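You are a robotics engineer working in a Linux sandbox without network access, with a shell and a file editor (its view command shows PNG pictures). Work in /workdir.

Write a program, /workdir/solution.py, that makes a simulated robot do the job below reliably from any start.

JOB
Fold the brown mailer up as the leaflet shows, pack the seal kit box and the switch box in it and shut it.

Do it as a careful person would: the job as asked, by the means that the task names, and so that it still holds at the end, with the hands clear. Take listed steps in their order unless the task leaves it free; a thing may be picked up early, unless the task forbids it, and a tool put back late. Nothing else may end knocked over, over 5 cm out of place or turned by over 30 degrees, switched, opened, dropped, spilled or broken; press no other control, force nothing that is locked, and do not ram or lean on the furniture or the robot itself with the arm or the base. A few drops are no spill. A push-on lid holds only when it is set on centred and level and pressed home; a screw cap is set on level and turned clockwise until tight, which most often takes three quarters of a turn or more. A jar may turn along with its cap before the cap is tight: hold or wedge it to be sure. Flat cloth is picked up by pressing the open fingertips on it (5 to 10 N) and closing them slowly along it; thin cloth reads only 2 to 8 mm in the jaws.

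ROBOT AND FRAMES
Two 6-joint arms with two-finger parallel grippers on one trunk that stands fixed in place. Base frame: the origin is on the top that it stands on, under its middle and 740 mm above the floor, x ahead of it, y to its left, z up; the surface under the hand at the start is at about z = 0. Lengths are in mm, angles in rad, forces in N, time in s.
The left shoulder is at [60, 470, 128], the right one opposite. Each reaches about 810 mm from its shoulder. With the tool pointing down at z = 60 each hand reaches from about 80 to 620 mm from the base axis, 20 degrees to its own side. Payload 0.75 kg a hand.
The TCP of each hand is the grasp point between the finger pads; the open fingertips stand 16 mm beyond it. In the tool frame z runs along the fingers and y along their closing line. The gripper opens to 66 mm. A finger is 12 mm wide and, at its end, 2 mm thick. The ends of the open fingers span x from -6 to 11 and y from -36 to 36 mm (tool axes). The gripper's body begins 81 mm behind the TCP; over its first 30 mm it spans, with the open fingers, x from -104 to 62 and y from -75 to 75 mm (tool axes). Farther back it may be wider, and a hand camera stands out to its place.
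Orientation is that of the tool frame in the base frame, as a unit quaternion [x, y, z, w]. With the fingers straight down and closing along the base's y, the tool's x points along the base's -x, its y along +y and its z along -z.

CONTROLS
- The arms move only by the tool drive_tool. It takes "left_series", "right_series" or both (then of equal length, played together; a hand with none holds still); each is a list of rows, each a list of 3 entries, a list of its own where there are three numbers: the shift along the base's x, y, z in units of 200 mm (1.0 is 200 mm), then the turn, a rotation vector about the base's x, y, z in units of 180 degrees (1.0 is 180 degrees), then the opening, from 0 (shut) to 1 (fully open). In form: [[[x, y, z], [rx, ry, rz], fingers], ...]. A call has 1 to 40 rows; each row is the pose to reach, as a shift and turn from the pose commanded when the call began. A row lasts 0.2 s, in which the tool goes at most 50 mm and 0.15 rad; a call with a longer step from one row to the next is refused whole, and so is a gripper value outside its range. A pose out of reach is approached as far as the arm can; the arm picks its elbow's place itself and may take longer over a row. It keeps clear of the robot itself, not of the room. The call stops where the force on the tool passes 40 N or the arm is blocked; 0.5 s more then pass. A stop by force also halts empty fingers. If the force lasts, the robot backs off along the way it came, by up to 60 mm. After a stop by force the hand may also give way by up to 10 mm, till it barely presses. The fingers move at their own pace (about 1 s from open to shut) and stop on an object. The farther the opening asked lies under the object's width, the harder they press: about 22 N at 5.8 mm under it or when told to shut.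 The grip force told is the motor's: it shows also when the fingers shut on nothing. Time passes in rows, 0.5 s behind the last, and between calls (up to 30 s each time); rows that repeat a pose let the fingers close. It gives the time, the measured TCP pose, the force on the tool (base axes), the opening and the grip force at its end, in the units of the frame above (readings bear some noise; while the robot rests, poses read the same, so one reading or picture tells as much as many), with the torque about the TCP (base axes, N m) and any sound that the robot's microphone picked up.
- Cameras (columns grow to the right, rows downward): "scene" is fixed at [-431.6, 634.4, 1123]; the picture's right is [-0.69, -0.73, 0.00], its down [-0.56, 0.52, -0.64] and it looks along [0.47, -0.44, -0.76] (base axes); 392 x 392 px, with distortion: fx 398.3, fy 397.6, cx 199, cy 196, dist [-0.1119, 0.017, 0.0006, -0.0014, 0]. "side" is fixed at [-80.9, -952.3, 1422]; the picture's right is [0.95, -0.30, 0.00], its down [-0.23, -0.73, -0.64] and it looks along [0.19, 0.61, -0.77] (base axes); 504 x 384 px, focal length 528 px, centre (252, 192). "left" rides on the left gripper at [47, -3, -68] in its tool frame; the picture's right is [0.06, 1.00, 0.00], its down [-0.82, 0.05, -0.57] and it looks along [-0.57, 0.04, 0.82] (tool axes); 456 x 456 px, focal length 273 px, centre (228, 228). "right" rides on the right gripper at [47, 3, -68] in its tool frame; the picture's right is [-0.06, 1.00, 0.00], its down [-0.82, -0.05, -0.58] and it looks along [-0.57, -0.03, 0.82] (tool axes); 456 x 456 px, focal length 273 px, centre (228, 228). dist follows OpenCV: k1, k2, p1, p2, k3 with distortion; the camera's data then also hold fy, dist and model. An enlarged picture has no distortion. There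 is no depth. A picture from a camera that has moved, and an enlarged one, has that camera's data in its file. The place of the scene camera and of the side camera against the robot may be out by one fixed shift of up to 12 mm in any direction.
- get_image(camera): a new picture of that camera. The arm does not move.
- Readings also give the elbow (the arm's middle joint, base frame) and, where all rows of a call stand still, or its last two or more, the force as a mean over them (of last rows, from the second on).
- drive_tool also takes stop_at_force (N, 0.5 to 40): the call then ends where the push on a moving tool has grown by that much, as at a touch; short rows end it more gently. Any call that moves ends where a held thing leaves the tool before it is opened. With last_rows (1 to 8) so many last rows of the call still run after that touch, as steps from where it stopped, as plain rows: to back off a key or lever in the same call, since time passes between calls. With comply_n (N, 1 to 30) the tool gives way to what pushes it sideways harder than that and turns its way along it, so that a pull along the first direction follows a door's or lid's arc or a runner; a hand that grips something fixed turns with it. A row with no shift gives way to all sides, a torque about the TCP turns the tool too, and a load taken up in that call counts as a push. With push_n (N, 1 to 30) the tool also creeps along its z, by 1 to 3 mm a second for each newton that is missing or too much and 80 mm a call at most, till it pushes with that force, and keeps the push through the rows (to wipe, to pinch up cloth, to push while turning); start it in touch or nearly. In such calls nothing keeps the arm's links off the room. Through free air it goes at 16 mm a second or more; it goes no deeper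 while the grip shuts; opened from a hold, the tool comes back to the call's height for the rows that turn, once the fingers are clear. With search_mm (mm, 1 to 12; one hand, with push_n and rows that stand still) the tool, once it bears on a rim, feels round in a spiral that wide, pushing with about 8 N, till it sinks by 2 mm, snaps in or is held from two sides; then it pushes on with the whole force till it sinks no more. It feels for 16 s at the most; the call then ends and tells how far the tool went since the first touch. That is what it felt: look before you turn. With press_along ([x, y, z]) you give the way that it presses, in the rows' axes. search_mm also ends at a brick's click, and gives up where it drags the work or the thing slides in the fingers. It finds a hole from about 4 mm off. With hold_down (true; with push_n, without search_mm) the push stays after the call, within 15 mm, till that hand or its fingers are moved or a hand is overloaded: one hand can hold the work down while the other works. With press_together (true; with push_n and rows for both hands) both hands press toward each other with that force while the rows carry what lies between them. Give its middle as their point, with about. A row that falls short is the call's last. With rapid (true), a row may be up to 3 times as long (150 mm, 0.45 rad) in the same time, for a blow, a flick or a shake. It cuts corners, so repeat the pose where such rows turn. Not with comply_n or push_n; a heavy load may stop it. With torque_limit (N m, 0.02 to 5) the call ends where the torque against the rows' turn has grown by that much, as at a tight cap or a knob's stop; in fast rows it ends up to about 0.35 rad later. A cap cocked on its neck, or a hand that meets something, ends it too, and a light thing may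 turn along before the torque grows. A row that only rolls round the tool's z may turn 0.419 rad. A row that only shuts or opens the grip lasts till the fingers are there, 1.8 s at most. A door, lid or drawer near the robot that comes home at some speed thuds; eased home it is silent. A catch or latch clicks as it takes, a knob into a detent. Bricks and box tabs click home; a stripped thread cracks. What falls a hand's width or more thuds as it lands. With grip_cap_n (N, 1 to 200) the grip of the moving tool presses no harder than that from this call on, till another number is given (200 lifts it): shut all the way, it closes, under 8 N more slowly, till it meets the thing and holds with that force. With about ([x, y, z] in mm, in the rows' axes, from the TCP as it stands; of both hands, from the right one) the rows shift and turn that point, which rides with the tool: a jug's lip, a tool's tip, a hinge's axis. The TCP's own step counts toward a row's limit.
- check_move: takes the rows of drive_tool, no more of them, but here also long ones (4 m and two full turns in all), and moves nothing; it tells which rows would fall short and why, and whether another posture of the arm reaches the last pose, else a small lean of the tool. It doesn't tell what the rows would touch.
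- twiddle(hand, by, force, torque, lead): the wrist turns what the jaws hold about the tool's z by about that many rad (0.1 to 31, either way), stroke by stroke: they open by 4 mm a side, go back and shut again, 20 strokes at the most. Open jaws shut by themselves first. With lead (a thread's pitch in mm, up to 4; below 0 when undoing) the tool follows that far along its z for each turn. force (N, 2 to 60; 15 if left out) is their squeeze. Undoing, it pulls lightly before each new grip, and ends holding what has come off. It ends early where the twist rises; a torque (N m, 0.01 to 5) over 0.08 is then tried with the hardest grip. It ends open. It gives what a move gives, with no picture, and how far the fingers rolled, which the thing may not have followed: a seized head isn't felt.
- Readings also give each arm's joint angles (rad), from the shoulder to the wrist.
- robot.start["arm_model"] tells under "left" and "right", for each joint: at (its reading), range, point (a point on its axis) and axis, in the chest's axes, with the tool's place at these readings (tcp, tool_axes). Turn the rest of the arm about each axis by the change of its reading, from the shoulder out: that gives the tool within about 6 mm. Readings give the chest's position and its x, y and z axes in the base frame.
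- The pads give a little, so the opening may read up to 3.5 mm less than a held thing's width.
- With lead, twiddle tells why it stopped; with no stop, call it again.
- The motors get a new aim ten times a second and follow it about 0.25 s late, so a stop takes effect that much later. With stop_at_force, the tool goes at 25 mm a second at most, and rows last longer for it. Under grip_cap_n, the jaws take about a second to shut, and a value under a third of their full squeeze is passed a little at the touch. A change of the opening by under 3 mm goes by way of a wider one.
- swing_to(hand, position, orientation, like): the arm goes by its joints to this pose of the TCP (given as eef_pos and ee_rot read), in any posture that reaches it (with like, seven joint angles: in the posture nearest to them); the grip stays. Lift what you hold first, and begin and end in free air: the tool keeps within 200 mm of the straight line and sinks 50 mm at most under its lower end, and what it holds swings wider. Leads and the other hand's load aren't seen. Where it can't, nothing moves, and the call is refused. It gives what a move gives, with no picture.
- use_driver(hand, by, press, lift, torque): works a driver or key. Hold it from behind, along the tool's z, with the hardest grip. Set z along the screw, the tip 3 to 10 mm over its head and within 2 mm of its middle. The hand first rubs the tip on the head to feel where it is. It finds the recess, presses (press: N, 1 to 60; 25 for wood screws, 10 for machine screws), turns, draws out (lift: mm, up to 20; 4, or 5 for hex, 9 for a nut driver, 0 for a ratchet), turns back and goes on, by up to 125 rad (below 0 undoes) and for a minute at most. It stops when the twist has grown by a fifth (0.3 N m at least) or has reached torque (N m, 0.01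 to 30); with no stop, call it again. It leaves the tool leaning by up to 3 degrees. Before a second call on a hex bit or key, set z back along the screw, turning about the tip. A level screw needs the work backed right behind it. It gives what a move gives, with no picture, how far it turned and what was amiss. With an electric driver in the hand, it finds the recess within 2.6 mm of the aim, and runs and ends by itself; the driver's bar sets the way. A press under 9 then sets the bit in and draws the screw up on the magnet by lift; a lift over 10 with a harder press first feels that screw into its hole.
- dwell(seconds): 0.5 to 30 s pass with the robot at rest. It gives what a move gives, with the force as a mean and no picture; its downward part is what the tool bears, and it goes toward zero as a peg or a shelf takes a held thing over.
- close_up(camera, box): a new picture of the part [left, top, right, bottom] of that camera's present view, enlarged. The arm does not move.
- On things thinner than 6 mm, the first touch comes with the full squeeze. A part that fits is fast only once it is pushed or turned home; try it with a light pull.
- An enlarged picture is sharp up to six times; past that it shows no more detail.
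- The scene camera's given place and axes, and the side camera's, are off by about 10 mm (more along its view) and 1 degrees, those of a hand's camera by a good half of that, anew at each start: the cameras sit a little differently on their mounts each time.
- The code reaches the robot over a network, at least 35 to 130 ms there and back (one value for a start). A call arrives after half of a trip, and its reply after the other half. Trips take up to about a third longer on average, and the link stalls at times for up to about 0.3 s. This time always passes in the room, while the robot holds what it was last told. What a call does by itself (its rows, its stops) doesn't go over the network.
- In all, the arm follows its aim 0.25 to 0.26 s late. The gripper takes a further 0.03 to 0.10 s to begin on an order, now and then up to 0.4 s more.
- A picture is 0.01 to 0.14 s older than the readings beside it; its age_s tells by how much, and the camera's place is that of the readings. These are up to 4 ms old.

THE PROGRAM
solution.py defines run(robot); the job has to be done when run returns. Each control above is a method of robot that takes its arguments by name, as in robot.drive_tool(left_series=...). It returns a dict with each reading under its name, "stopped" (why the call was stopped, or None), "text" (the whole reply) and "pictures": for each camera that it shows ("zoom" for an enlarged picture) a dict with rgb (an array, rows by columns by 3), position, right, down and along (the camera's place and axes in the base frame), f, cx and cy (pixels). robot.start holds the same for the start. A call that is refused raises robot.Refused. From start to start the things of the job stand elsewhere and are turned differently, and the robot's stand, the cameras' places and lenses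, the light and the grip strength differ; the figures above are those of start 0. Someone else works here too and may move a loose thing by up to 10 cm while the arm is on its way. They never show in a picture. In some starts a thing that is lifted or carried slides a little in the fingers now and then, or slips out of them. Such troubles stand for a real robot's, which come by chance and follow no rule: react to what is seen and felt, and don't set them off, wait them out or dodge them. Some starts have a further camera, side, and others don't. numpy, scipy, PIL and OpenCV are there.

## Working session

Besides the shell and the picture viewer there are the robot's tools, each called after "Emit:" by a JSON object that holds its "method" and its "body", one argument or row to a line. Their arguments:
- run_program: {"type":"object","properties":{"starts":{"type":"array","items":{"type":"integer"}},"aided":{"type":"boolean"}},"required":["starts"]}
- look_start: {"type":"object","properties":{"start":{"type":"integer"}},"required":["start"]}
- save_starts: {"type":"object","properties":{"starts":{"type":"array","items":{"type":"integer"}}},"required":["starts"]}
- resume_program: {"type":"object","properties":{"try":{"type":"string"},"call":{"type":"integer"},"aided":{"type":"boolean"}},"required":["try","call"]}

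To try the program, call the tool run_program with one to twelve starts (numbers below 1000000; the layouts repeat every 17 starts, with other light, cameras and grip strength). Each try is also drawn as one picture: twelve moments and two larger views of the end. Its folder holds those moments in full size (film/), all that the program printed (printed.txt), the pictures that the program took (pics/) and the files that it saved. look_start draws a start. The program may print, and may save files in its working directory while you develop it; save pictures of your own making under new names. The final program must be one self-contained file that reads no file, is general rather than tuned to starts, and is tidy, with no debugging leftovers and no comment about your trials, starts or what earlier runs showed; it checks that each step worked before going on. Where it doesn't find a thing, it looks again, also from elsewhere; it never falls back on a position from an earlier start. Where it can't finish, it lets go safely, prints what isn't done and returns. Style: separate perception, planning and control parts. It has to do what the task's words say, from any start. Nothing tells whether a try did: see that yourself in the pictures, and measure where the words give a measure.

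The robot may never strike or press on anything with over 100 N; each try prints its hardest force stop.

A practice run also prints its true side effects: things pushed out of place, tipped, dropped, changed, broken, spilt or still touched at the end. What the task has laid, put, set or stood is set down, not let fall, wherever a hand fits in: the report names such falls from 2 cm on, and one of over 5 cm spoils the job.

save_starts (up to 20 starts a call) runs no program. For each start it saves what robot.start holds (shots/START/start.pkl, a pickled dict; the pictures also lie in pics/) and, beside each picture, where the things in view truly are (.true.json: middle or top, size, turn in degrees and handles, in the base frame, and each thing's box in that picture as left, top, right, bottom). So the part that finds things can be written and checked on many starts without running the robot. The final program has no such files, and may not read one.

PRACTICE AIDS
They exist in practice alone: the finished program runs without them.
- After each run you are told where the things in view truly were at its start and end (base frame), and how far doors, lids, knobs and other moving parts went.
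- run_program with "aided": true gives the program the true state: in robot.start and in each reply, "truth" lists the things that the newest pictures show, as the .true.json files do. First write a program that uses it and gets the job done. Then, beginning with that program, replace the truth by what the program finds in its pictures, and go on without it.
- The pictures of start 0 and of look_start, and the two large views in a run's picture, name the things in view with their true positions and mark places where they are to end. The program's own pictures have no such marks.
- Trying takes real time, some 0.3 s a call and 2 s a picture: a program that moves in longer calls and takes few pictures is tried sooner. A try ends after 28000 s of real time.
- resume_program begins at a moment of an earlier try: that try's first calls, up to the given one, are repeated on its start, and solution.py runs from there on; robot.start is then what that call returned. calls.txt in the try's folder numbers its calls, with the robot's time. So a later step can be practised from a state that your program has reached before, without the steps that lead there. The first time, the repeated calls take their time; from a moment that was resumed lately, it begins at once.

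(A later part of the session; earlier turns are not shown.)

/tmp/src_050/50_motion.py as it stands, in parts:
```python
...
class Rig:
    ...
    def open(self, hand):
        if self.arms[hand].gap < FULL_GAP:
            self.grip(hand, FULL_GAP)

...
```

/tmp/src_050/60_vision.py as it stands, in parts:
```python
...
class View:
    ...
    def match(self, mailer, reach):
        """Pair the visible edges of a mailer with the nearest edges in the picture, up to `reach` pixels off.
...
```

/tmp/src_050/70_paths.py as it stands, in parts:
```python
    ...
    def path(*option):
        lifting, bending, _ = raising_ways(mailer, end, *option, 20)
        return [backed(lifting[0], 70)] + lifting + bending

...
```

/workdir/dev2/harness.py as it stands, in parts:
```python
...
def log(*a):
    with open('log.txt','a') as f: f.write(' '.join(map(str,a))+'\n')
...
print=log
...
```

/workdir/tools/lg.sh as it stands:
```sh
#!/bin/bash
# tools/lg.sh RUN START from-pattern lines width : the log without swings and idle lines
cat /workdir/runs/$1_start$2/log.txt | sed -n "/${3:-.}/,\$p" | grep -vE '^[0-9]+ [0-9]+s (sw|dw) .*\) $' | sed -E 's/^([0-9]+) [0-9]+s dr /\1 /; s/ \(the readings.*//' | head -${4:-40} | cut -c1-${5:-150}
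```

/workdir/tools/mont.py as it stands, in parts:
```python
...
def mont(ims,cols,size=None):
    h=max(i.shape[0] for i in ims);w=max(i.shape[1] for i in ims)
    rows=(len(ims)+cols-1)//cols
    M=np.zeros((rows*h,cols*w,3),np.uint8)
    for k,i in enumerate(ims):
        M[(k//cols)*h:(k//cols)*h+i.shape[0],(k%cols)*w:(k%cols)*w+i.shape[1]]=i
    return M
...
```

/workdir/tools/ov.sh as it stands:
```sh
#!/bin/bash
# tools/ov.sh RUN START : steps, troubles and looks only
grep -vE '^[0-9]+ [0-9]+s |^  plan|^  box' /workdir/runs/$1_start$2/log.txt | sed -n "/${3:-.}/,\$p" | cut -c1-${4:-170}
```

```bash
cd /workdir; tools/lg.sh 050 34 'rolling the left' 200 190 | grep -n "" | sed -n 1,90p
```

```text
1:#### rolling the left wall at call 506
2:  plan ('right', 4) flip -12 {'right inner': -10, 'right top': -1, 'right outer': 1, 'right wing': 4} 0.0s
3:511 r e2/0 F[1 0 2] g66.2/0 M(275,-1,1) 
4:512 r e6/2 F[ 0 1 13] g65.4/0 M(275,-1,1) ro=29
5:513 r e5/2 F[-1 -1 11] g59.9/0 M(275,-1,1) ba=76 fr=81
6:514 r e4/1 F[ 2 0 11] g54.4/0 M(275,-1,1) ba=79 fr=83 rbe=80
7:515 r e4/1 F[ 0 -2 12] g48.9/0 M(275,-1,1) ba=82 fr=85
8:516 r e4/1 F[ 1 -1 13] g43.2/0 M(274,-1,1) ba=85 fr=87
9:  plan ('left', 1, -10, -30) flip -6 {'joints': -3, 'lid': 3, 'left wing': 3, 'shoulder': 6, 'tuck': 13} 0.5s
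10:517 l e8/1 F[ 0 -2 0] g0.0/23 M(275,-1,1) 
11:520 l e1/0 F[-3 0 0] g0.0/22 M(274,-1,1) 
12:521 l e72/21 F[-1 3 -1] g5.9/0 M(274,-2,1) lfe=88 lo=78 lt=5 li=4
13:522 l e3/0 F[-2 3 2] g65.9/0 M(274,-1,1) lbe=89 lo=88 lt=68 li=12 rfe=84
14:523 l e4/1 F[ 2 -4 1] g27.8/1 M(274,-2,1) lo=90 lt=98 li=59 rfe=86 NOTE ['stopped in row 17 (left hand): the held thing left the tool; the commanded pose is now the measured one']
15:524 832s sw r e4/1 F[ 1 -2 12] g43.3/0 M(275,-3,1) li=62 rbe=78
16:526 l e2/0 F[-2 5 2] g24.6/1 M(275,-3,1) 
17:527 l e3/0 F[-2 10 4] g21.8/28 M(275,-3,1) li=65
18:528 l e3/1 F[ 2 -3 0] g16.2/29 M(275,-3,1) lt=80 li=90
19:529 l e3/1 F[ 2 -5 0] g11.5/26 M(275,-3,1) lt=70 li=107
20:530 l e5/1 F[-2 3 4] g9.6/20 M(274,-2,1) li=109 rbe=77 rfe=84
21:531 l e5/1 F[-2 4 4] g8.8/18 M(274,-2,1) lt=75 li=106
22:532 l e4/1 F[ 4 -9 0] g9.1/29 M(274,-2,1) 
23:533 l e4/1 F[ 6 -12  2] g10.1/29 M(274,-1,1) 
24:534 l e3/0 F[-4 7 4] g8.4/29 M(273,0,1) lt=81 li=100 rfe=80 ro=26 NOTE ['heard: click, click']
25:535 l e1/1 F[ 1 -3 0] g24.4/0 M(273,1,1) 
26:536 l e2/1 F[ 0 0 -2] g24.4/0 M(273,0,1) 
27:537 l e5/1 F[ 0 0 -3] g0.2/20 M(273,0,1) 
28:538 l e2/0 F[0 0 2] g0.2/20 M(273,0,1) 
29:539 l e2/1 F[ 0 -2 17] g0.2/20 M(273,1,1) lt=84 li=96
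30:540 l e3/0 F[ 0 0 -2] g0.2/20 M(273,1,1) 
31:541 r e3/1 F[-1 0 -3] g43.9/0 M(273,-0,1) 
32:546 l e1/1 F[ 1 -1 1] g66.2/0 M(273,-0,1) 
33:554 r e1/0 F[1 1 1] g66.1/0 M(273,-0,1) 
34:  look M(275,-0,1) ba=86 fr=87 lbe=89 lfe=90 lo=89 lt=90 li=89 rbe=75 rfe=82 ro=28 | d(2.2,0.3,-0.0) lt=90/84 li=89/95 share 0.92 2.4s
35:#### rolling the right wall at call 558
36:  plan ('left', 1, 8)  15 {} 0.0s
37:562 l e2/0 F[ 0 -2 2] g29.9/0 M(273,-0,1) 
38:563 l e2/0 F[-1 -2 7] g8.4/29 M(273,-0,1) 
39:564 l e3/0 F[ 3 -4 13] g8.4/29 M(273,-0,1) 
40:  plan ('right', 1, -12, -30) flip -2 {'joints': 0, 'shoulder': 10, 'right wing': 11, 'lid': 11, 'right top': 12, 'right inner': 14} 0.5s
41:565 r e1/0 F[0 0 0] g0.0/23 M(273,-0,1) 
42:568 r e2/0 F[-3 -4 2] g0.0/23 M(273,-0,1) 
43:569 r e77/22 F[-2 -4 -1] g0.0/22 M(273,1,2) rbe=87 rfe=88 ro=74 rt=5 ri=4
44:570 r e4/1 F[-2 -2 2] g65.9/1 M(273,0,2) rbe=89 rfe=89 ro=89 rt=66 ri=12
45:571 r e4/1 F[2 5 2] g27.8/0 M(273,2,2) rt=94 ri=64 NOTE ['stopped in row 17 (right hand): the held thing left the tool; the commanded pose is now the measured one']
46:572 909s sw l e3/1 F[ 2 -3 13] g8.4/29 M(273,2,2) ri=67
47:573 910s sw r e0/0 F[1 3 4] g24.6/2 M(273,2,2)  MISHAP stopped (right hand): the held thing left the tool; the commanded pose is now the measured one NOTE ['stopped (right hand): the held th
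48:rolling the right wall: stopped (right hand): the held thing left the tool; the commanded pose is now the measured one
49:576 l e4/1 F[ 0 1 -3] g24.6/0 M(273,2,2) 
50:577 l e2/1 F[ 0 1 -3] g24.6/0 M(273,2,2) 
51:578 l e2/1 F[ 0 1 -1] g24.6/0 M(273,2,2) 
52:579 r e1/0 F[0 0 0] g40.5/1 M(273,0,2) rt=91 ri=59
53:580 r e2/0 F[-1 0 -3] g40.0/1 M(268,-9,4) ro=86 rt=77 ri=52 tilt24 z34
54:581 r e1/0 F[ 0 0 -3] g40.0/1 M(263,-11,9) rbe=86 rfe=87 ro=66 rt=66 ri=43 tilt26 z51
55:582 921s sw l e2/0 F[ 0 0 -3] g24.6/0 M(262,-10,8) rt=63 tilt26 z52
56:583 l e5/1 F[ 0 0 -3] g65.9/0 M(262,-10,8)  tilt27 z52
57:584 924s dw M(261,-1,8) rbe=84 ro=56 rt=56 ri=38 tilt19 z35
58:586 926s sw r e1/0 F[4 2 2] g39.8/0 M(264,8,4) rbe=82 ro=51
59:590 r e2/1 F[0 2 1] g65.7/0 M(264,8,4) 
60:  look M(266,7,4) ba=85 fr=87 lbe=89 lfe=89 lo=88 lt=90 li=90 rbe=75 rfe=82 ro=50 rt=50 ri=52 | d(2.3,-1.1,0.0) lt=90/85 li=90/95 rbe=75/82 rfe=82/86 rt=50/55 ri=52/38 share 0.72 1.6s
61:#### rolling the right wall at call 594
62:  plan ('left', 1, 8)  16 {} 0.1s
63:598 l e1/0 F[ 1 -1 2] g30.1/0 M(264,8,4) 
64:599 l e4/0 F[-1 -2 7] g8.6/29 M(264,8,4) 
65:600 l e4/0 F[ 1 -2 14] g8.6/29 M(264,8,4) 
66:  plan ('right', 1, -14, -30) flip -2 {'joints': 2, 'right wing': 9, 'lid': 9, 'right top': 10, 'right inner': 12, 'right outer': 13, 'right back ear': 14} 0.5s
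67:601 r e2/1 F[-1 -1 -1] g0.0/22 M(264,8,4) 
68:605 r e0/0 F[-3 -4 1] g0.0/23 M(264,8,5) rbe=85 ro=63 rt=65 ri=42
69:606 r e100/23 F[ 0 0 -4] g0.0/23 M(264,8,5) ro=43 rt=55 ri=38
70:607 r e30/11 F[-3 -4 8] g56.6/0 M(264,8,5) rt=72 ri=47
71:608 r e32/4 F[ -8 -11 28] g63.7/0 M(264,8,5) rbe=94 rfe=91 ro=45
72:609 r e0/0 F[0 0 4] g65.6/0 M(264,9,4) rbe=132 rfe=137 ro=52 MISHAP stopped in row 3 (right hand): the force on the tool passed its limit at 41 N
73:rolling the right wall: stopped in row 3 (right hand): the force on the tool passed its limit at 41 N
74:610 968s sw r e0/0 F[-1 -2 4] g65.7/0 M(264,9,4) rbe=130 rfe=135
75:611 969s sw l e4/0 F[0 0 7] g8.6/29 M(264,9,5) rbe=122 rfe=126
76:612 l e3/1 F[ 1 0 -2] g24.4/0 M(264,11,5) rbe=103 rfe=102
77:613 l e2/0 F[ 0 0 -3] g24.4/0 M(264,12,5) rbe=97 rfe=95
78:614 l e2/1 F[ 0 1 -3] g24.4/0 M(264,12,5) rbe=94 rfe=91
79:615 r e0/0 F[ 0 -1 1] g65.8/0 M(265,12,5) rbe=91 rfe=88
80:616 r e1/0 F[ 3 3 -1] g66.0/0 M(265,12,5) rbe=83 rfe=86 ro=47 rt=55 ri=38
81:617 r e2/0 F[ 0 1 -3] g66.0/0 M(265,12,5) 
82:619 l e4/1 F[ 1 -2 0] g66.3/0 M(265,12,5) 
83:  look M(267,13,5) ba=87 fr=87 lbe=89 lfe=90 lo=89 lt=90 li=89 rbe=76 rfe=83 ro=45 rt=50 ri=49 | d(2.3,0.7,-0.1) lt=90/85 li=89/94 rbe=76/83 rt=50/55 ri=49/38 share 0.94 1.6s
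84:#### rolling the right wall at call 627
85:  plan ('left', 1, 8)  16 {} 0.0s
86:631 l e2/0 F[ 0 -1 2] g29.9/0 M(265,12,5) 
87:632 l e2/0 F[-2 1 4] g8.5/29 M(264,15,4) 
88:633 l e2/0 F[ 2 -1 13] g8.5/28 M(264,15,4) 
89:  plan ('right', 1, -14, -30) flip -3 {'joints': 2, 'right wing': 6, 'lid': 6, 'right top': 10, 'right inner': 12, 'right outer': 13} 0.5s
90:634 r e2/0 F[-2 -2 -1] g0.0/20 M(264,15,4) 
```

```bash
cd /workdir; tools/lg.sh 049 19 'rolling the left' 75 190
```

```text
#### rolling the left wall at call 543
  plan ('right', 4) flip -12 {'right inner': -10, 'right top': -2, 'right outer': 1, 'right wing': 5} 0.0s
548 r e2/0 F[1 1 2] g65.9/0 M(285,-3,-1) 
549 r e6/1 F[-2 -1 15] g64.8/0 M(285,-3,-1) 
550 r e5/1 F[ 0 -3 10] g59.5/0 M(285,-3,-1) ba=75 fr=80 rbe=78
551 r e3/1 F[-1 -4 12] g54.5/0 M(285,-3,-1) ba=78 rbe=81
552 r e2/1 F[-1 -4 12] g49.1/0 M(285,-3,-1) ba=80 fr=84 rbe=86 rfe=86
553 r e2/1 F[-1 -2 12] g43.0/0 M(285,-3,-1) ba=83 fr=86 rbe=88
  plan ('left', 1, -8, -26) flip -2 {'joints': 3, 'left wing': 3, 'lid': 4} 0.7s
554 l e8/1 F[0 0 0] g0.0/15 M(285,-3,-1) 
558 l e1/0 F[-2 3 2] g0.0/14 M(285,-2,-1) 
559 l e71/21 F[-4 4 1] g6.5/0 M(285,-2,-1) lfe=88 lo=79 lt=5 li=4
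560 l e4/1 F[-2 2 2] g65.9/1 M(285,-2,-1) lbe=89 lo=88 lt=68 li=12
561 l e4/1 F[-1 2 1] g23.1/1 M(286,-9,-1) lo=90 lt=90 li=73 rbe=98 rfe=94
562 l e4/0 F[-2 6 1] g20.0/21 M(286,-9,-1) li=76
563 l e5/1 F[ 4 -8 1] g13.5/20 M(286,-9,-1) lt=73 li=100
564 l e5/1 F[ 4 -11  1] g10.6/20 M(285,-7,-1) lt=69 li=110 rbe=96 rfe=91
565 l e4/1 F[-2 5 4] g8.7/21 M(285,-4,-1) lt=78 li=102 rbe=92 rfe=84
566 l e5/1 F[-3 5 3] g8.6/21 M(285,-4,-1) lt=80 li=100 NOTE ['heard: click, click']
567 l e1/0 F[ 3 -5 0] g23.8/0 M(285,-4,-1) 
568 l e2/0 F[ 0 1 -3] g23.8/0 M(285,-4,-1) 
569 l e2/0 F[ 2 -2 -1] g0.0/17 M(285,-4,-1) 
570 l e2/1 F[ 0 -1 3] g0.0/16 M(285,-4,-1) 
571 l e2/1 F[ 0 -2 21] g0.0/17 M(285,-4,-1) 
572 l e2/0 F[ 0 -1 -3] g0.0/17 M(285,-4,-1) 
573 r e2/0 F[ 0 0 -3] g43.9/0 M(285,-4,-1) rbe=77
574 l e3/0 F[ 1 -3 -1] g66.1/0 M(285,-4,-1) 
579 r e5/1 F[ 2 2 -1] g66.2/0 M(286,-4,-1) 
  look M(283,-3,-1) ba=85 fr=87 lbe=89 lfe=91 lo=89 lt=90 li=87 rbe=75 rfe=83 ro=31 ri=-3 | d(-2.1,1.3,0.0) lt=90/80 li=87/99 ri=-3/1 share 0.89 2.8s
#### rolling the right wall at call 585
  plan ('left', 1, 8)  16 {} 0.0s
589 l e1/0 F[ 0 -1 2] g30.2/0 M(285,-4,-1) 
590 l e1/0 F[-1 1 6] g8.6/21 M(285,-5,-1) 
591 l e1/0 F[ 2 -4 15] g8.6/21 M(285,-5,-1) 
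  plan ('right', 1, -12, -26) flip -0 {'joints': 6, 'right wing': 9, 'lid': 9, 'things': 10, 'shoulder': 11, 'right top': 12, 'right inner': 14} 0.8s
592 r e2/0 F[1 1 1] g0.0/16 M(286,-4,-1) 
595 r e1/0 F[-2 -2 2] g0.0/16 M(285,-4,-1) 
596 r e77/22 F[-1 -4 0] g0.0/16 M(286,-3,-1) rbe=87 rfe=88 ro=74 rt=5 ri=4
597 r e3/1 F[-1 -1 3] g66.1/0 M(286,-4,-1) rbe=89 rfe=89 ro=88 rt=69 ri=12
598 r e5/1 F[2 4 1] g28.0/2 M(286,-2,-1) rt=94 ri=64 NOTE ['stopped in row 17 (right hand): the held thing left the tool; the commanded pose is now the measured one']
599 916s sw l e1/1 F[ 0 -2 17] g8.6/21 M(286,-3,-1) ri=67
600 918s sw r e5/1 F[ -2 -10  4] g22.1/16 M(286,-3,-1) rt=92 ri=70
601 r e1/0 F[-1 -6 5] g25.4/4 M(286,-3,-1) rt=94 ri=66
602 r e2/1 F[-3 -8 3] g22.3/20 M(286,-2,-0) rt=92 ri=71
603 r e2/0 F[1 2 1] g17.0/19 M(286,-2,-0) rt=80 ri=89
604 r e2/0 F[ 1 3 -2] g13.6/18 M(286,-2,-0) rt=72 ri=102
605 r e4/0 F[-2 -6 4] g12.8/17 M(286,-2,-0) 
606 r e3/1 F[ 2 5 -3] g9.1/22 M(286,-2,-0) ri=109
607 r e3/1 F[ 5 10 0] g10.6/21 M(286,-3,-1) 
608 r e3/0 F[-4 -6 3] g8.6/21 M(285,-3,-1) rt=78 ri=102
609 r e3/0 F[-4 -6 3] g8.6/20 M(285,-3,-1) rt=80 ri=100 NOTE ['heard: click, click']
610 r e1/0 F[ 3 4 -1] g23.3/0 M(285,-3,-1) 
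611 r e3/0 F[ 1 -1 -3] g23.3/0 M(285,-3,-1) 
612 r e4/0 F[ 0 1 -1] g0.1/16 M(285,-3,-1) 
613 r e1/0 F[0 0 1] g0.1/17 M(285,-3,-1) 
614 r e2/1 F[-1 1 20] g0.1/17 M(285,-3,-1) rt=82 ri=97
615 r e1/1 F[ 1 0 -2] g0.1/16 M(285,-3,-1) 
616 l e5/1 F[ 1 -1 -2] g29.4/0 M(285,-3,-1) 
617 l e1/0 F[ 1 0 -3] g29.4/0 M(285,-3,-1) 
618 l e2/0 F[ 0 1 -3] g65.6/0 M(285,-3,-1) 
622 r e5/1 F[ 1 1 -1] g66.2/0 M(285,-3,-1) 
  look M(283,-2,-1) ba=86 li=-2 fr=87 lbe=88 lfe=92 lo=89 lt=90 li=87 rbe=88 rfe=89 ro=89 rt=90 ri=91 | d(-2.1,1.1,0.0) lt=90/80 li=87/99 rt=90/82 ri=91/97 share 0.92 2.6s
#### packing the seal kit box at call 628
  box seal kit box (285,-323,-10) d(-1.0,2.0,-0.5)
  plan ('right', 180)  24 {} 0.0s
  plan ('right', 180)  24 {} 0.0s
  plan ('right', 0)  -3 {'right inner': 2, 'right top': 3, 'right front ear': 6, 'right outer': 8, 'right back ear': 10, 'lid': 10} 0.0s
  box seal kit box (284,-324,170) d(-2.0,1.0,-0.5)
635 r e2/1 F[ 1 -1 2] g66.2/0 M(285,-3,-1) 
636 r e3/1 F[1 1 8] g48.7/16 M(285,-3,-1) 
637 r e2/0 F[-3 -5 -1] g48.7/16 M(285,-3,-1) 
  box seal kit box (285,-33,0) d(-3.9,0.6,0.0)
640 r e1/0 F[0 0 1] g48.7/16 M(285,-3,-1) 
641 r e3/0 F[ 0 -1 1] g58.9/0 M(285,-3,-1) 
642 r e5/1 F[ 1 0 -3] g58.9/0 M(285,-3,-1) 
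```

```bash
cd /workdir; grep -n "MISHAP" runs/050_start*/log.txt | sed -E 's/runs\/050_//; s/ NOTE.*//; s/M\([^)]*\).* MISHAP/ MISHAP/' | cut -c1-190 | awk -F: '{c[$1]++; if (c[$1]<=5) print}'
```

```text
start34/log.txt:490:573 910s sw r e0/0 F[1 3 4] g24.6/2  MISHAP stopped (right hand): the held thing left the tool; the commanded pose is now the measured one
start34/log.txt:525:609 967s dr r e0/0 F[0 0 4] g65.6/0  MISHAP stopped in row 3 (right hand): the force on the tool passed its limit at 41 N (the readings are from after the stop); the comm
start34/log.txt:557:642 1018s dr r e0/0 F[2 1 5] g65.4/0  MISHAP stopped in row 3 (right hand): the force on the tool passed its limit at 40 N (the readings are from after the stop); the com
start34/log.txt:589:675 1068s dr r e0/0 F[1 2 5] g65.8/0  MISHAP stopped in row 3 (right hand): the force on the tool passed its limit at 41 N (the readings are from after the stop); the com
start40/log.txt:223:306 345s sw l e0/0 F[ 0 -2 -1] g66.0/0  MISHAP swing_to was refused: it found no way there; nothing moved
start40/log.txt:233:315 352s sw l e0/0 F[-1 2 -1] g66.0/0  MISHAP swing_to was refused: it found no way there; nothing moved
start40/log.txt:241:322 357s sw l e0/0 F[ 0 1 -1] g66.0/0  MISHAP swing_to was refused: it found no way there; nothing moved
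start40/log.txt:249:329 362s sw l e0/0 F[-1 1 -1] g66.0/0  MISHAP swing_to was refused: it found no way there; nothing moved
start43/log.txt:442:518 820s sw l e0/0 F[ 4 -1 2] g8.2/23  MISHAP swing_to was refused: it found no way there; nothing moved
start43/log.txt:444:519 820s sw l e0/0 F[ 4 -1 2] g8.2/23  MISHAP swing_to was refused: it found no way there; nothing moved
start43/log.txt:505:591 920s dr l e0/0 F[0 1 1] g35.1/0  MISHAP stopped in row 5 (left hand): the force on the tool passed its limit at 47 N (the readings are from after the stop); the comma
start43/log.txt:521:609 938s dr l e0/0 F[-1 2 4] g32.1/1  MISHAP stopped in row 5 (left hand): the force on the tool passed its limit at 47 N (the readings are from after the stop); the comm
start43/log.txt:536:626 955s dr l e0/0 F[-1 0 0] g35.1/0  MISHAP stopped in row 5 (left hand): the force on the tool passed its limit at 48 N (the readings are from after the stop); the comm
start44/log.txt:463:543 841s sw l e0/0 F[-2 2 -8] g9.7/25  MISHAP swing_to was refused: it found no way there; nothing moved
start44/log.txt:466:545 843s sw l e0/0 F[ 0 0 -2] g8.0/25  MISHAP swing_to was refused: it found no way there; nothing moved
start44/log.txt:545:634 985s dr l e0/0 F[ 0 0 11] g6.2/0  MISHAP stopped in row 1 (left hand): the force on the tool passed its limit at 52 N (the readings are from after the stop); the comm
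start44/log.txt:585:675 1048s dr l e0/0 F[ 1 -3 4] g65.0/0  MISHAP stopped in row 3 (left hand): the force on the tool passed its limit at 40 N (the readings are from after the stop); the co
start44/log.txt:622:713 1108s dr l e0/0 F[0 1 6] g24.6/0  MISHAP stopped in row 1 (left hand): the force on the tool passed its limit at 41 N (the readings are from after the stop); the comm
start46/log.txt:482:566 906s dr r e0/0 F[2 2 4] g0.0/0  MISHAP stopped in row 4 (right hand): the force on the tool passed its limit at 47 N (the readings are from after the stop); the comma
start46/log.txt:499:583 925s dr r e0/0 F[1 3 3] g0.0/0  MISHAP stopped in row 4 (right hand): the force on the tool passed its limit at 48 N (the readings are from after the stop); the comma
start46/log.txt:516:600 944s dr r e0/0 F[1 0 0] g0.1/0  MISHAP stopped in row 4 (right hand): the force on the tool passed its limit at 46 N (the readings are from after the stop); the comma
start47/log.txt:455:534 868s sw r e0/0 F[0 2 0] g24.6/2  MISHAP stopped (right hand): the held thing left the tool; the commanded pose is now the measured one
start47/log.txt:504:587 945s dr r e0/0 F[1 2 5] g65.2/0  MISHAP stopped in row 3 (right hand): the force on the tool passed its limit at 40 N (the readings are from after the stop); the comm
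start47/log.txt:536:620 997s dr r e0/0 F[2 2 5] g65.1/0  MISHAP stopped in row 2 (right hand): the force on the tool passed its limit at 41 N (the readings are from after the stop); the comm
start47/log.txt:568:653 1048s dr r e0/0 F[0 1 5] g63.4/0  MISHAP stopped in row 3 (right hand): the force on the tool passed its limit at 40 N (the readings are from after the stop); the com
start49/log.txt:452:533 837s sw l e0/0 F[ 2 -2 2] g24.8/1  MISHAP stopped (left hand): the held thing left the tool; the commanded pose is now the measured one
start49/log.txt:488:570 896s dr l e0/0 F[0 2 5] g66.0/0  MISHAP stopped in row 2 (left hand): the force on the tool passed its limit at 40 N (the readings are from after the stop); the comma
start49/log.txt:523:606 951s dr l e0/0 F[2 0 6] g65.3/0  MISHAP stopped in row 2 (left hand): the force on the tool passed its limit at 40 N (the readings are from after the stop); the comma
start49/log.txt:558:642 1005s dr l e0/0 F[ 1 -2 5] g65.6/0  MISHAP stopped in row 2 (left hand): the force on the tool passed its limit at 42 N (the readings are from after the stop); the co
```

```bash
cd /workdir; tools/lg.sh 050 43 'rolling the left' 34 200; echo; tools/lg.sh 050 44 'rolling the left' 34 200
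```

```text
#### rolling the left wall at call 473
  plan ('right', 10)  -11 {'right inner': -10, 'right top': 1, 'right wing': 2, 'right outer': 6} 0.0s
477 r e1/0 F[0 1 1] g65.9/0 M(288,-0,-3) 
478 r e6/1 F[ 0 1 13] g65.3/0 M(288,-1,-3) rbe=76
479 r e5/1 F[ 1 -2 10] g59.9/0 M(288,-0,-3) ba=74 fr=78
480 r e3/1 F[ 0 -3 12] g54.0/0 M(288,-0,-3) ba=77 rbe=79 rfe=82
481 r e2/1 F[ 0 -4 10] g49.3/0 M(288,-0,-3) ba=78 fr=82 rbe=83 rfe=86
482 r e2/1 F[ 0 -4 12] g43.5/0 M(288,-0,-3) ba=80 fr=84 rbe=85
  plan ('left', 1, -14, -30) flip -10 {'left wing': -3, 'joints': -2, 'lid': -2, 'tuck': -2, 'left top': 10, 'left inner': 12, 'left outer': 13, 'back': 13} 0.5s
483 l e9/1 F[ 2 -3 2] g0.3/18 M(288,-0,-3) 
486 l e1/0 F[-3 1 1] g0.3/18 M(288,-0,-3) 
487 l e70/21 F[-2 4 0] g5.9/0 M(288,-0,-3) lfe=88 lo=78 lt=5 li=4
488 l e3/1 F[-3 3 3] g65.8/0 M(288,-0,-3) lbe=90 lfe=89 lo=88 lt=66 li=13 rfe=88
489 l e3/1 F[ 2 -4 2] g25.0/1 M(288,-2,-3) li=97 rfe=90 NOTE ['stopped in row 17 (left hand): the held thing left the tool; the commanded pose is now the measured one']
490 790s sw r e3/1 F[0 0 8] g43.6/0 M(288,-3,-3) li=100 rbe=77 rfe=85
492 l e2/0 F[-3 4 1] g24.5/1 M(288,-3,-3) 
493 l e2/0 F[-1 7 5] g8.3/23 M(288,-8,-3) li=116 rfe=88
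494 l e5/1 F[ 3 -10 -1] g8.9/23 M(286,-2,-2) rbe=71 rfe=76 ro=27
495 l e4/1 F[ 4 -11  0] g9.9/23 M(286,-0,-2) rbe=69 rfe=75 ro=24
496 l e2/0 F[-3 4 0] g8.2/23 M(287,1,-3) rfe=72 ro=21
497 l e3/0 F[-4 6 0] g8.3/23 M(287,0,-3) 
498 l e2/0 F[ 4 -7 0] g8.9/23 M(287,0,-3) lt=61 li=119
499 l e2/1 F[ 4 -10 -1] g9.5/24 M(286,1,-2) 
500 l e2/0 F[-4 4 0] g8.2/23 M(287,0,-3) 
501 l e3/1 F[-2 5 2] g8.3/23 M(287,-0,-3) 
502 l e2/0 F[ 3 -8 -3] g8.6/23 M(286,0,-3) 
503 l e3/1 F[ 4 -10 -2] g9.6/23 M(286,1,-2) 
504 l e1/0 F[-4 5 0] g8.1/23 M(287,1,-3) 
505 l e2/0 F[-4 8 0] g8.2/23 M(287,0,-3) 
506 l e1/0 F[ 3 -9 0] g8.9/23 M(287,1,-3) 
507 l e2/1 F[ 4 -9 -1] g9.9/23 M(286,1,-2) 
508 l e1/1 F[-4 6 0] g8.5/23 M(287,1,-3) 
509 l e2/0 F[-3 6 1] g8.6/23 M(287,1,-3) 
510 l e2/0 F[ 3 -6 -1] g24.7/1 M(287,1,-3) lt=58 li=111

#### rolling the left wall at call 497
  plan ('right', 7) flip -11 {'right inner': -10, 'right top': -2, 'right outer': 4, 'right wing': 4} 0.0s
502 r e2/0 F[1 1 3] g65.7/0 M(278,3,2) 
503 r e7/1 F[ 1 1 13] g65.1/0 M(278,3,2) 
504 r e5/1 F[-2 -2 10] g60.5/0 M(278,3,2) fr=79 rbe=79
505 r e4/1 F[-1 -4 9] g53.8/0 M(278,3,2) ba=76 fr=82 rfe=84
506 r e3/1 F[-2 -4 8] g48.7/0 M(278,3,2) fr=84 rfe=86
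507 r e2/1 F[-2 -4 9] g44.0/0 M(278,3,2) ba=79 fr=86 rbe=84
  plan ('left', 1, -10, -30) flip -5 {'joints': 0, 'shoulder': 4, 'left wing': 4, 'lid': 4} 0.5s
508 l e8/1 F[0 0 0] g0.0/20 M(278,3,2) 
511 l e1/0 F[-3 2 1] g0.0/20 M(278,3,2) 
512 l e66/20 F[-2 4 1] g9.9/0 M(278,3,2) lfe=89 lo=82 lt=5 li=4
513 l e4/1 F[0 2 4] g66.1/1 M(278,3,2) lbe=89 lo=87 lt=67 li=15
514 l e7/1 F[0 0 1] g24.8/1 M(279,-1,2) lo=89 lt=60 li=101 rbe=88 rfe=92 NOTE ['stopped in row 17 (left hand): the held thing left the tool; the commanded pose is now the measured one']
515 811s sw r e4/1 F[ 1 -2 6] g44.3/0 M(279,-1,2) rbe=78
517 l e4/0 F[-1 2 2] g24.9/0 M(279,-1,2) 
518 l e4/0 F[-1 6 5] g8.1/25 M(280,-7,2) li=119 rfe=96
519 l e5/1 F[ 4 -10  0] g8.8/25 M(278,0,2) rbe=73 rfe=81 ro=27
520 l e4/1 F[ 4 -12  2] g10.2/25 M(277,2,3) 
521 l e3/0 F[-3 4 2] g8.6/25 M(278,3,2) lt=61 ro=24
522 l e4/1 F[-3 5 2] g8.7/25 M(278,3,2) lt=63 li=117
523 l e2/1 F[ 4 -8 0] g8.9/25 M(278,3,2) lt=60 li=119
524 l e3/1 F[ 4 -9 0] g9.8/25 M(277,3,2) 
525 l e2/0 F[-4 5 1] g8.5/25 M(278,3,2) lt=64 li=116
526 l e3/1 F[-2 6 2] g8.6/25 M(278,3,1) 
527 l e2/0 F[ 5 -7 0] g8.8/25 M(278,3,2) lt=60 li=119
528 l e2/0 F[ 4 -10  1] g10.0/24 M(278,3,2) 
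529 l e2/0 F[-3 8 2] g8.0/25 M(278,3,1) lt=65 li=115
530 l e2/1 F[-3 7 2] g8.1/25 M(278,3,1) 
531 l e2/0 F[ 3 -7 0] g8.4/25 M(278,3,2) lt=60 li=119
532 l e1/1 F[ 4 -11  0] g10.1/25 M(278,4,2) 
533 l e2/0 F[-3 7 3] g8.4/25 M(278,4,2) lt=66 li=114
534 l e2/1 F[-3 7 0] g8.4/25 M(278,3,1) 
535 l e1/0 F[ 3 -7 -1] g24.7/1 M(278,4,2) lt=58
```

```bash
cd /workdir; grep -E '^5(1[0-9]|2[0-9]) |^  look' runs/050_start43/log.txt | tail -26 | cut -c1-200 | head -20; echo;  grep -E '^5(3[5-9]|4[0-9]) ' runs/050_start44/log.txt | cut -c1-200; for f in runs/049_start{19,20,24,18,26} runs/050_start{34,46,47,49}; do echo $f; grep -E "heard: click|left the tool" $f/log.txt | cut -c1-110; done
```

```text
510 811s dr l e2/0 F[ 3 -6 -1] g24.7/1 M(287,1,-3) lt=58 li=111
511 812s dr l e1/0 F[-1 -1 -3] g24.1/2 M(289,17,-4) lt=54 li=107 ro=22 tilt17 z30
512 814s dr l e2/0 F[-1 -1 0] g18.0/22 M(289,16,-4) li=114 tilt17 z31
513 815s dr l e5/1 F[-1 2 1] g13.7/23 M(289,14,-4) li=119 tilt12 z22
514 816s dr l e14/2 F[ 0 -1 0] g10.0/23 M(290,13,-4) lt=59 rfe=66 ro=18 tilt8 z16
515 817s dr l e12/2 F[ -1 -4 -10] g17.7/23 M(290,22,-4) lt=47 rfe=62 tilt20 z39
516 818s dr r e3/0 F[ 1 0 -2] g44.1/0 M(290,3,-3) lt=60 tilt3 z74
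517 820s sw l e2/1 F[ 4 -1 2] g8.2/23 M(483,219,29) rfe=-9 tilt23 z279
518 820s sw l e0/0 F[ 4 -1 2] g8.2/23 M(483,219,29)  tilt23 z279 MISHAP swing_to was refused: it found no way there; nothing moved
519 820s sw l e0/0 F[ 4 -1 2] g8.2/23 M(483,219,29)  tilt23 z279 MISHAP swing_to was refused: it found no way there; nothing moved
520 821s sw l e1/0 F[ 1 0 -1] g8.2/23 M(482,221,29)  tilt23 z278
521 823s dr l e1/0 F[1 0 1] g65.8/0 M(356,88,13) ba=79 li=71 ro=8 NOTE ['heard: thud']
522 824s sw l e1/0 F[-5 2 -5] g65.8/0 M(356,84,13) lfe=84
523 827s sw l e2/1 F[ 3 -3 0] g65.8/0 M(355,88,13) 
524 830s sw l e0/0 F[ 1 -4 2] g65.8/0 M(355,88,13) 
525 831s dr r e14/2 F[1 2 0] g66.0/0 M(355,88,13) 
526 833s sw r e3/0 F[ 0 1 -2] g66.0/0 M(356,84,13) lbe=77 lo=46 lt=36
527 836s sw r e1/0 F[2 3 3] g66.0/0 M(356,84,13) 
528 837s dw M(356,84,13) 
  look M(356,84,13) ba=80 fr=82 lbe=90 lfe=90 lo=108 lt=90 li=134 rbe=74 rfe=84 ro=11 ri=-6 | d(-0.4,-0.5,-0.1) lbe=90/77 lfe=90/84 lo=108/46 lt=90/36 li=134/71 rbe=74/66 rfe=84/-9 ri=-6/-0 share 0.78

535 831s dr l e1/0 F[ 3 -7 -1] g24.7/1 M(278,4,2) lt=58
536 832s dr l e0/0 F[ 0 -2 0] g24.8/1 M(278,19,1) lt=54 li=105 rfe=78 tilt16 z29
537 834s dr l e2/1 F[ 0 -3 -7] g16.7/25 M(278,18,1) li=116 tilt16 z29
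538 836s dr l e5/1 F[-1 1 -1] g13.3/23 M(277,15,2) lt=57 li=118 tilt12 z21
539 836s dr l e12/2 F[ 1 -3 0] g11.1/18 M(278,13,1) lt=60 tilt9 z16
540 838s dr l e10/2 F[ 0 -6 -11] g17.9/25 M(276,24,1) lt=44 li=124 rfe=73 ro=17 tilt20 z39
541 840s dr r e1/0 F[ 0 0 -2] g44.3/0 M(278,5,1) lt=61 li=119 tilt4 z74
542 841s sw l e8/2 F[-2 2 -8] g9.7/25 M(283,0,1) rbe=77 tilt5 z82
543 841s sw l e0/0 F[-2 2 -8] g9.7/25 M(283,0,1)  tilt5 z82 MISHAP swing_to was refused: it found no way there; nothing moved
544 843s sw l e1/0 F[ 0 0 -2] g8.0/25 M(492,207,37) fr=82 lt=57 li=122 rfe=-14 ro=15 tilt33 z270
545 843s sw l e0/0 F[ 0 0 -2] g8.0/25 M(492,207,37)  tilt33 z270 MISHAP swing_to was refused: it found no way there; nothing moved
546 844s sw l e0/0 F[1 0 0] g8.0/25 M(493,207,37)  tilt33 z271
547 846s dr l e0/0 F[2 0 2] g66.0/0 M(366,162,-11) lbe=78 lt=35 li=72 rfe=-10 ro=11 rt=-1 NOTE ['heard: thud']
548 847s sw l e1/0 F[-4 2 -4] g66.0/0 M(367,166,-11) ba=73
549 850s sw l e3/0 F[ 4 -3 2] g66.0/0 M(366,162,-11) lfe=85
runs/049_start19
566 860s dr l e5/1 F[-3 5 3] g8.6/21 M(285,-4,-1) lt=80 li=100 NOTE ['heard: click, click']
598 916s dr r e5/1 F[2 4 1] g28.0/2 M(286,-2,-1) rt=94 ri=64 NOTE ['stopped in row 17 (right hand): the held t
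609 928s dr r e3/0 F[-4 -6 3] g8.6/20 M(285,-3,-1) rt=80 ri=100 NOTE ['heard: click, click']
793 1241s dr r e11/2 F[-2 -3 1] g51.8/0 M(287,-3,-2) li=48 tu=86 NOTE ['stopped in row 4 (right hand): the hel
runs/049_start20
472 763s dr l e3/2 F[ 4 -6 2] g27.9/1 M(283,2,1) lt=95 li=63 rbe=80 NOTE ['stopped in row 17 (left hand): the 
480 772s dr l e2/0 F[-3 6 2] g8.9/24 M(281,6,1) lt=80 li=100 NOTE ['heard: click, click']
512 829s dr r e3/1 F[2 4 3] g27.2/2 M(281,6,1) rt=91 ri=66 NOTE ['stopped in row 17 (right hand): the held thi
520 836s dr r e3/1 F[-3 -5 1] g8.5/28 M(280,5,1) rt=80 ri=100 NOTE ['heard: click, click']
runs/049_start24
545 876s dr l e4/1 F[-4 7 4] g8.8/29 M(287,4,-0) lt=81 li=100 NOTE ['heard: click, click']
582 940s dr r e5/1 F[-3 -2 2] g8.3/29 M(286,6,0) rt=80 ri=100 NOTE ['heard: click, click']
runs/049_start18
502 811s dr l e4/1 F[ 3 -5 2] g27.9/0 M(278,4,2) lo=90 lt=99 li=57 rbe=84 NOTE ['stopped in row 17 (left hand)
512 822s dr l e4/1 F[-5 7 4] g8.2/32 M(276,5,3) lt=81 li=100 ro=25 NOTE ['heard: click, click']
544 879s dr r e5/3 F[2 4 2] g27.4/1 M(277,5,3) ro=90 rt=97 ri=60 NOTE ['stopped in row 17 (right hand): the he
555 891s dr r e3/0 F[-3 -5 2] g8.8/22 M(275,4,3) rt=81 ri=100 NOTE ['heard: click, click']
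runs/049_start26
runs/050_start34
523 831s dr l e4/1 F[ 2 -4 1] g27.8/1 M(274,-2,1) lo=90 lt=98 li=59 rfe=86 NOTE ['stopped in row 17 (left hand
534 844s dr l e3/0 F[-4 7 4] g8.4/29 M(273,0,1) lt=81 li=100 rfe=80 ro=26 NOTE ['heard: click, click']
571 908s dr r e4/1 F[2 5 2] g27.8/0 M(273,2,2) rt=94 ri=64 NOTE ['stopped in row 17 (right hand): the held thi
573 910s sw r e0/0 F[1 3 4] g24.6/2 M(273,2,2)  MISHAP stopped (right hand): the held thing left the tool; the
rolling the right wall: stopped (right hand): the held thing left the tool; the commanded pose is now the meas
runs/050_start46
492 794s dr l e3/2 F[ 2 -4 1] g27.2/1 M(282,3,2) lt=98 li=60 rbe=88 rfe=86 NOTE ['stopped in row 17 (left hand
500 803s dr l e4/0 F[-3 7 2] g8.6/26 M(280,4,2) lt=80 li=100 NOTE ['heard: click, click']
534 862s dr r e4/2 F[2 4 0] g26.0/2 M(281,5,3) rt=95 ri=64 NOTE ['stopped in row 17 (right hand): the held thi
542 871s dr r e2/0 F[-4 -5 2] g8.3/31 M(279,4,3) rt=80 ri=100 NOTE ['heard: click, click']
runs/050_start47
490 797s dr l e4/2 F[ 2 -4 1] g27.2/1 M(281,-6,-1) lo=90 lt=99 li=58 rbe=96 rfe=91 NOTE ['stopped in row 17 (l
498 806s dr l e4/1 F[-4 6 3] g8.5/34 M(280,-3,-1) lt=81 li=100 NOTE ['heard: click, click']
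532 867s dr r e4/2 F[2 4 1] g27.9/1 M(281,-1,-0) ro=90 rt=95 ri=62 NOTE ['stopped in row 17 (right hand): the 
534 868s sw r e0/0 F[0 2 0] g24.6/2 M(281,-0,-0)  MISHAP stopped (right hand): the held thing left the tool; t
rolling the right wall: stopped (right hand): the held thing left the tool; the commanded pose is now the meas
runs/050_start49
531 835s dr l e3/2 F[ 1 -4 1] g27.5/1 M(281,-1,-1) lo=90 lt=99 li=58 NOTE ['stopped in row 17 (left hand): the
533 837s sw l e0/0 F[ 2 -2 2] g24.8/1 M(281,-3,-1)  MISHAP stopped (left hand): the held thing left the tool; 
rolling the left wall: stopped (left hand): the held thing left the tool; the commanded pose is now the measur
```

```bash
cd /workdir; cat > tools/brace.py <<'E'
import re,sys,glob
for f in sorted(sum([glob.glob('/workdir/runs/%s_start*/log.txt'%r) for r in sys.argv[1:]],[])):
    A={}; L=open(f).read().split('\n'); on=0; out=''
    for l in L:
        if re.match(r'\d+ \d+s',l) and 'M(' in l:
            for k,v in re.findall(r'(\w+)=(-?\d+)',l.split('NOTE')[0]): A[k]=int(v)
        if l.startswith('#### rolling the left') and not on: on=1; out=f[14:26]+' ba%d fr%d rbe%d rfe%d '%(A['ba'],A['fr'],A['rbe'],A['rfe']); continue
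        if on==1 and l.startswith('  plan'): out+=l[7:26]; on=2; continue
        if on==2 and ' dr r' in l: out+=' |%s %d/%d'%(re.search(r'F\[(.*?)\]',l).group(1).split()[-1],A['ba'],A['fr'])
        if on==2 and l.startswith('  plan'): on=3; out+=' rbe%d rfe%d'%(A['rbe'],A['rfe']); print(out)
E
python3 tools/brace.py 049 050; grep -h "  look" runs/050_start4[34]/log.txt | grep -E "lo=2|lo=3" | cut -c1-200
```

```text
049_start18/ ba76 fr83 rbe77 rfe81 ('right', 10) flip  |2 76/83 |13 76/83 |13 77/83 |14 80/85 |13 83/87 |14 86/89 rbe81 rfe81
049_start19/ ba73 fr82 rbe77 rfe81 ('right', 4) flip - |2 73/82 |15 73/82 |10 75/80 |12 78/80 |12 80/84 |12 83/86 rbe88 rfe86
049_start20/ ba76 fr82 rbe77 rfe82 ('right', 4) flip - |2 76/82 |13 76/82 |10 77/80 |10 79/82 |11 82/85 |10 84/87 rbe86 rfe85
049_start24/ ba77 fr81 rbe77 rfe81 ('right', 7) flip - |3 77/81 |13 77/81 |11 77/79 |10 79/81 |9 82/83 |10 84/86 rbe88 rfe86
049_start26/ ba77 fr83 rbe77 rfe82 ('right', 10)  -9 { |2 77/83 |16 77/83 |15 77/85 |13 81/85 |13 84/88 |14 86/90 rbe82 rfe84
050_start34/ ba76 fr81 rbe77 rfe82 ('right', 4) flip - |2 76/81 |13 76/81 |11 76/81 |11 79/83 |12 82/85 |13 85/87 rbe80 rfe82
050_start43/ ba72 fr77 rbe77 rfe81 ('right', 10)  -11  |1 72/77 |13 72/77 |10 74/78 |12 77/78 |10 78/82 |12 80/84 rbe85 rfe86
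050_start44/ ba76 fr76 rbe77 rfe81 ('right', 7) flip - |3 76/76 |13 76/76 |10 76/79 |9 76/82 |8 76/84 |9 79/86 rbe84 rfe86
050_start46/ ba73 fr82 rbe77 rfe82 ('right', 7) flip - |2 73/82 |13 73/82 |12 75/82 |13 78/82 |13 82/85 |12 84/88 rbe84 rfe82
050_start47/ ba78 fr79 rbe77 rfe82 ('right', 7) flip - |2 78/79 |14 78/79 |11 78/79 |12 81/82 |12 84/84 |11 86/86 rbe88 rfe87
050_start49/ ba74 fr80 rbe78 rfe83 ('right', 4) flip - |2 74/80 |16 74/80 |14 79/80 |12 82/84 |14 85/86 |12 88/88 rbe82 rfe83
  look M(289,-5,-5) ba=72 fr=76 lbe=76 lfe=82 lo=32 rbe=76 rfe=82 | d(0.2,0.3,-0.0)  share 0.87 1.2s
  look M(288,-0,-3) ba=72 fr=74 lbe=76 lfe=82 lo=32 li=-2 rbe=77 rfe=83 ro=31 | d(0.2,-0.0,0.1)  share 0.86 1.2s
  look M(279,4,1) ba=75 fr=76 lbe=79 lfe=84 lo=33 rbe=76 rfe=80 | d(-1.1,-2.6,-0.2)  share 0.86 1.2s
  look M(277,0,2) ba=74 fr=74 lbe=79 lfe=85 lo=33 rbe=76 rfe=80 ro=31 | d(-1.1,-2.6,-0.1)  share 0.82 1.2s
```

```bash
cd /workdir; tools/ov.sh 050 46 'rolling the right' 230 | head -8; ls runs/050_start46/*.pkl | tr '\n' ' ' | sed 's/runs\/050_start46\///g'; echo; sed -n 1,70p runs/050_start39/log.txt | cut -c1-150 | awk 'NR<8 || NR>36'
```

```text
#### rolling the right wall at call 521
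  look M(276,3,3) ba=86 li=-2 fr=87 lbe=89 lfe=89 lo=89 lt=90 li=89 rbe=88 rfe=89 ro=89 rt=90 ri=67 | d(-3.5,-1.4,-0.2) lt=90/81 li=89/98 rt=90/80 ri=67/99 share 0.86 2.5s
#### lifting the right flap at call 563
lifting the right flap: stopped in row 4 (right hand): the force on the tool passed its limit at 47 N (the readings are from after the stop); the commanded pose is now the measured one
  look M(283,0,2) ba=86 li=-2 fr=87 lbe=89 lfe=89 lo=89 lt=90 li=90 rbe=85 rfe=88 ro=89 rt=90 ri=69 | d(-3.6,-1.3,-0.2) lt=90/81 li=90/98 rbe=85/90 ri=69/86 share 0.84 0.6s
#### lifting the right flap at call 580
lifting the right flap: stopped in row 4 (right hand): the force on the tool passed its limit at 48 N (the readings are from after the stop); the commanded pose is now the measured one
  look M(295,-7,-1) ba=86 fr=87 lbe=88 lfe=89 lo=89 lt=90 li=89 rbe=83 rfe=88 ro=89 rt=90 ri=69 | d(-3.6,-1.8,-0.1) lt=90/81 li=89/98 rbe=83/90 rt=90/94 ri=69/86 share 0.86 0.6s
box_132.pkl box_135.pkl box_146.pkl box_149.pkl box_154.pkl box_160.pkl box_163.pkl calib.pkl look_143.pkl look_170.pkl look_188.pkl look_221.pkl look_245.pkl look_278.pkl look_305.pkl look_334.pkl look_363.pkl look_391.pkl look_419.pkl look_447.pkl look_475.pkl look_521.pkl look_563.pkl look_580.pkl look_597.pkl look_614.pkl state_143.pkl state_170.pkl state_188.pkl state_245.pkl state_305.pkl state_334.pkl state_363.pkl state_391.pkl state_419.pkl state_447.pkl state_475.pkl state_521.pkl state_563.pkl state_580.pkl state_597.pkl 
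1 1s sw l e1/0 F[-4 5 -4] g66.1/0 M(125,182,-11) 
2 3s sw l e1/0 F[ 1 -3 4] g66.1/0 M(125,182,-11) 
3 4s sw r e4/0 F[-1 -1 -2] g66.4/0 M(125,181,-11) 
4 5s sw r e1/0 F[2 2 2] g66.4/0 M(125,181,-11) 
5 7s dw M(125,181,-11) 
7 8s dw M(125,181,-11) 
11 10s sw l e2/1 F[ 3 -1 3] g66.1/0 M(125,182,-11) 
54 64s dw M(125,182,-11) 
56 66s sw l e0/0 F[-1 -1 -3] g66.1/0 M(125,181,-11) 
57 67s dw M(125,181,-11) 
59 69s sw l e1/0 F[4 2 1] g66.1/0 M(125,182,-11) 
60 70s dw M(125,182,-11) 
62 73s sw l e0/0 F[ 2 0 -3] g66.1/0 M(125,182,-11) 
63 74s dw M(125,182,-11) 
65 76s sw l e1/0 F[-1 5 -1] g66.1/0 M(125,182,-11) 
66 77s dw M(125,182,-11) 
68 79s sw l e2/1 F[-2 5 -5] g66.1/0 M(125,182,-11) 
69 81s sw l e0/0 F[4 0 2] g66.1/0 M(125,182,-11) 
70 84s sw r e2/0 F[-3 -4 -2] g66.4/0 M(125,182,-11) 
71 85s dw M(125,182,-11) 
73 86s sw r e2/0 F[2 5 0] g66.4/0 M(125,182,-11) 
74 88s dw M(125,182,-11) 
76 89s sw r e2/0 F[-2 -6 -2] g66.4/0 M(125,182,-11) 
77 90s dw M(125,182,-11) 
79 92s sw r e1/0 F[1 5 1] g66.4/0 M(125,182,-11) 
80 93s dw M(125,182,-11) 
82 95s sw r e1/0 F[1 4 1] g66.4/0 M(125,182,-11) 
83 96s dw M(125,182,-11) 
85 98s sw r e2/0 F[-4 -5 -2] g66.4/0 M(125,182,-11) 
86 99s dw M(125,182,-11) 
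88 102s sw r e2/0 F[-2 -2 -3] g66.4/0 M(125,182,-11) 
89 103s dw M(125,182,-11) 
91 105s sw r e0/0 F[4 4 0] g66.4/0 M(125,182,-11) 
92 106s dw M(125,182,-11) 
94 108s sw r e0/0 F[3 3 0] g66.4/0 M(125,182,-11) 
95 109s dw M(125,182,-11) 
97 111s sw r e1/0 F[-3 -6 -2] g66.4/0 M(125,182,-11) 
98 112s dw M(125,182,-11) 
100 114s sw r e1/0 F[4 3 0] g66.4/0 M(125,182,-11) 
101 115s dw M(125,182,-11) 
103 117s sw r e1/0 F[-4 -4 0] g66.4/0 M(125,182,-11) 
```

```bash
cd /workdir; ls runs/050_start39/pics | head -70 | tr '\n' ' '; ls runs/050_start39/pics | wc -l; cat tools/mont.py | head -20; head -3 runs/050_start45/log.txt | cut -c1-100;  head -1 runs/050_start40/log.txt | cut -c1-100; cat runs/050_start39/pics/$(ls runs/050_start39/pics | grep right.json | sed -n 5p)
```

```text
000_left.json 000_left.png 000_right.json 000_right.png 000_scene.json 000_scene.png 000_side.json 000_side.png 007_left.json 007_left.png 009_right.json 009_right.png 010_zoom.json 010_zoom.png 011_zoom.json 011_zoom.png 016_left.json 016_left.png 018_right.json 018_right.png 019_zoom.json 019_zoom.png 020_zoom.json 020_zoom.png 024_left.json 024_left.png 027_left.json 027_left.png 032_left.json 032_left.png 038_left.json 038_left.png 042_left.json 042_left.png 045_left.json 045_left.png 049_left.json 049_left.png 055_left.json 055_left.png 061_left.json 061_left.png 065_left.json 065_left.png 068_left.json 068_left.png 072_left.json 072_left.png 075_left.json 075_left.png 079_left.json 079_left.png 085_right.json 085_right.png 089_right.json 089_right.png 092_right.json 092_right.png 096_right.json 096_right.png 099_right.json 099_right.png 103_right.json 103_right.png 106_right.json 106_right.png 110_right.json 110_right.png 113_right.json 113_right.png 296
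import pickle,numpy as np,cv2,sys
def mont(ims,cols,size=None):
    h=max(i.shape[0] for i in ims);w=max(i.shape[1] for i in ims)
    rows=(len(ims)+cols-1)//cols
    M=np.zeros((rows*h,cols*w,3),np.uint8)
    for k,i in enumerate(ims):
        M[(k//cols)*h:(k//cols)*h+i.shape[0],(k%cols)*w:(k%cols)*w+i.shape[1]]=i
    return M
if __name__=='__main__':
    for cam in ['scene','side']:
        ims=[]
        for s in range(17):
            d=pickle.load(open(f'shots/{s}/start.pkl','rb'))
            if cam in d['pictures']:
                im=d['pictures'][cam]['rgb'][:,:,::-1].copy()
                cv2.putText(im,str(s),(5,20),0,0.7,(0,0,255),2)
                ims.append(im)
        cv2.imwrite(f'view/all_{cam}.png',mont(ims,5 if cam=='scene' else 4))
1 1s sw l e2/0 F[-3 4 -5] g65.8/0 M(149,117,17) 
2 3s sw l e0/0 F[ 2 -3 3] g65.8/0 M(149,117,17) 
3 4s sw r e2/0 F[-1 -1 -3] g66.0/0 M(149,117,17) 
1 1s sw l e2/0 F[-2 4 -6] g65.9/0 M(112,167,-15) 
{"position": [237.2, -107.4, 238.9], "right": [-0.8599, -0.1906, -0.4737], "down": [-0.4832, 0.6036, 0.6342], "along": [0.165, 0.7742, -0.611], "f": 272.8, "cx": 228.0, "cy": 228.0, "age_s": 0.033}
```

```bash
cd /workdir; python3 - <<'E'
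import sys,glob,cv2; sys.path.insert(0,'tools')
from mont import mont
fs=sorted(glob.glob('runs/050_start39/pics/*_right.png'))[3:17]
cv2.imwrite('view/a.png',cv2.resize(mont([cv2.imread(f) for f in fs],5),None,fx=.62,fy=.62,interpolation=cv2.INTER_AREA))
E
```

```text
(no output)
```

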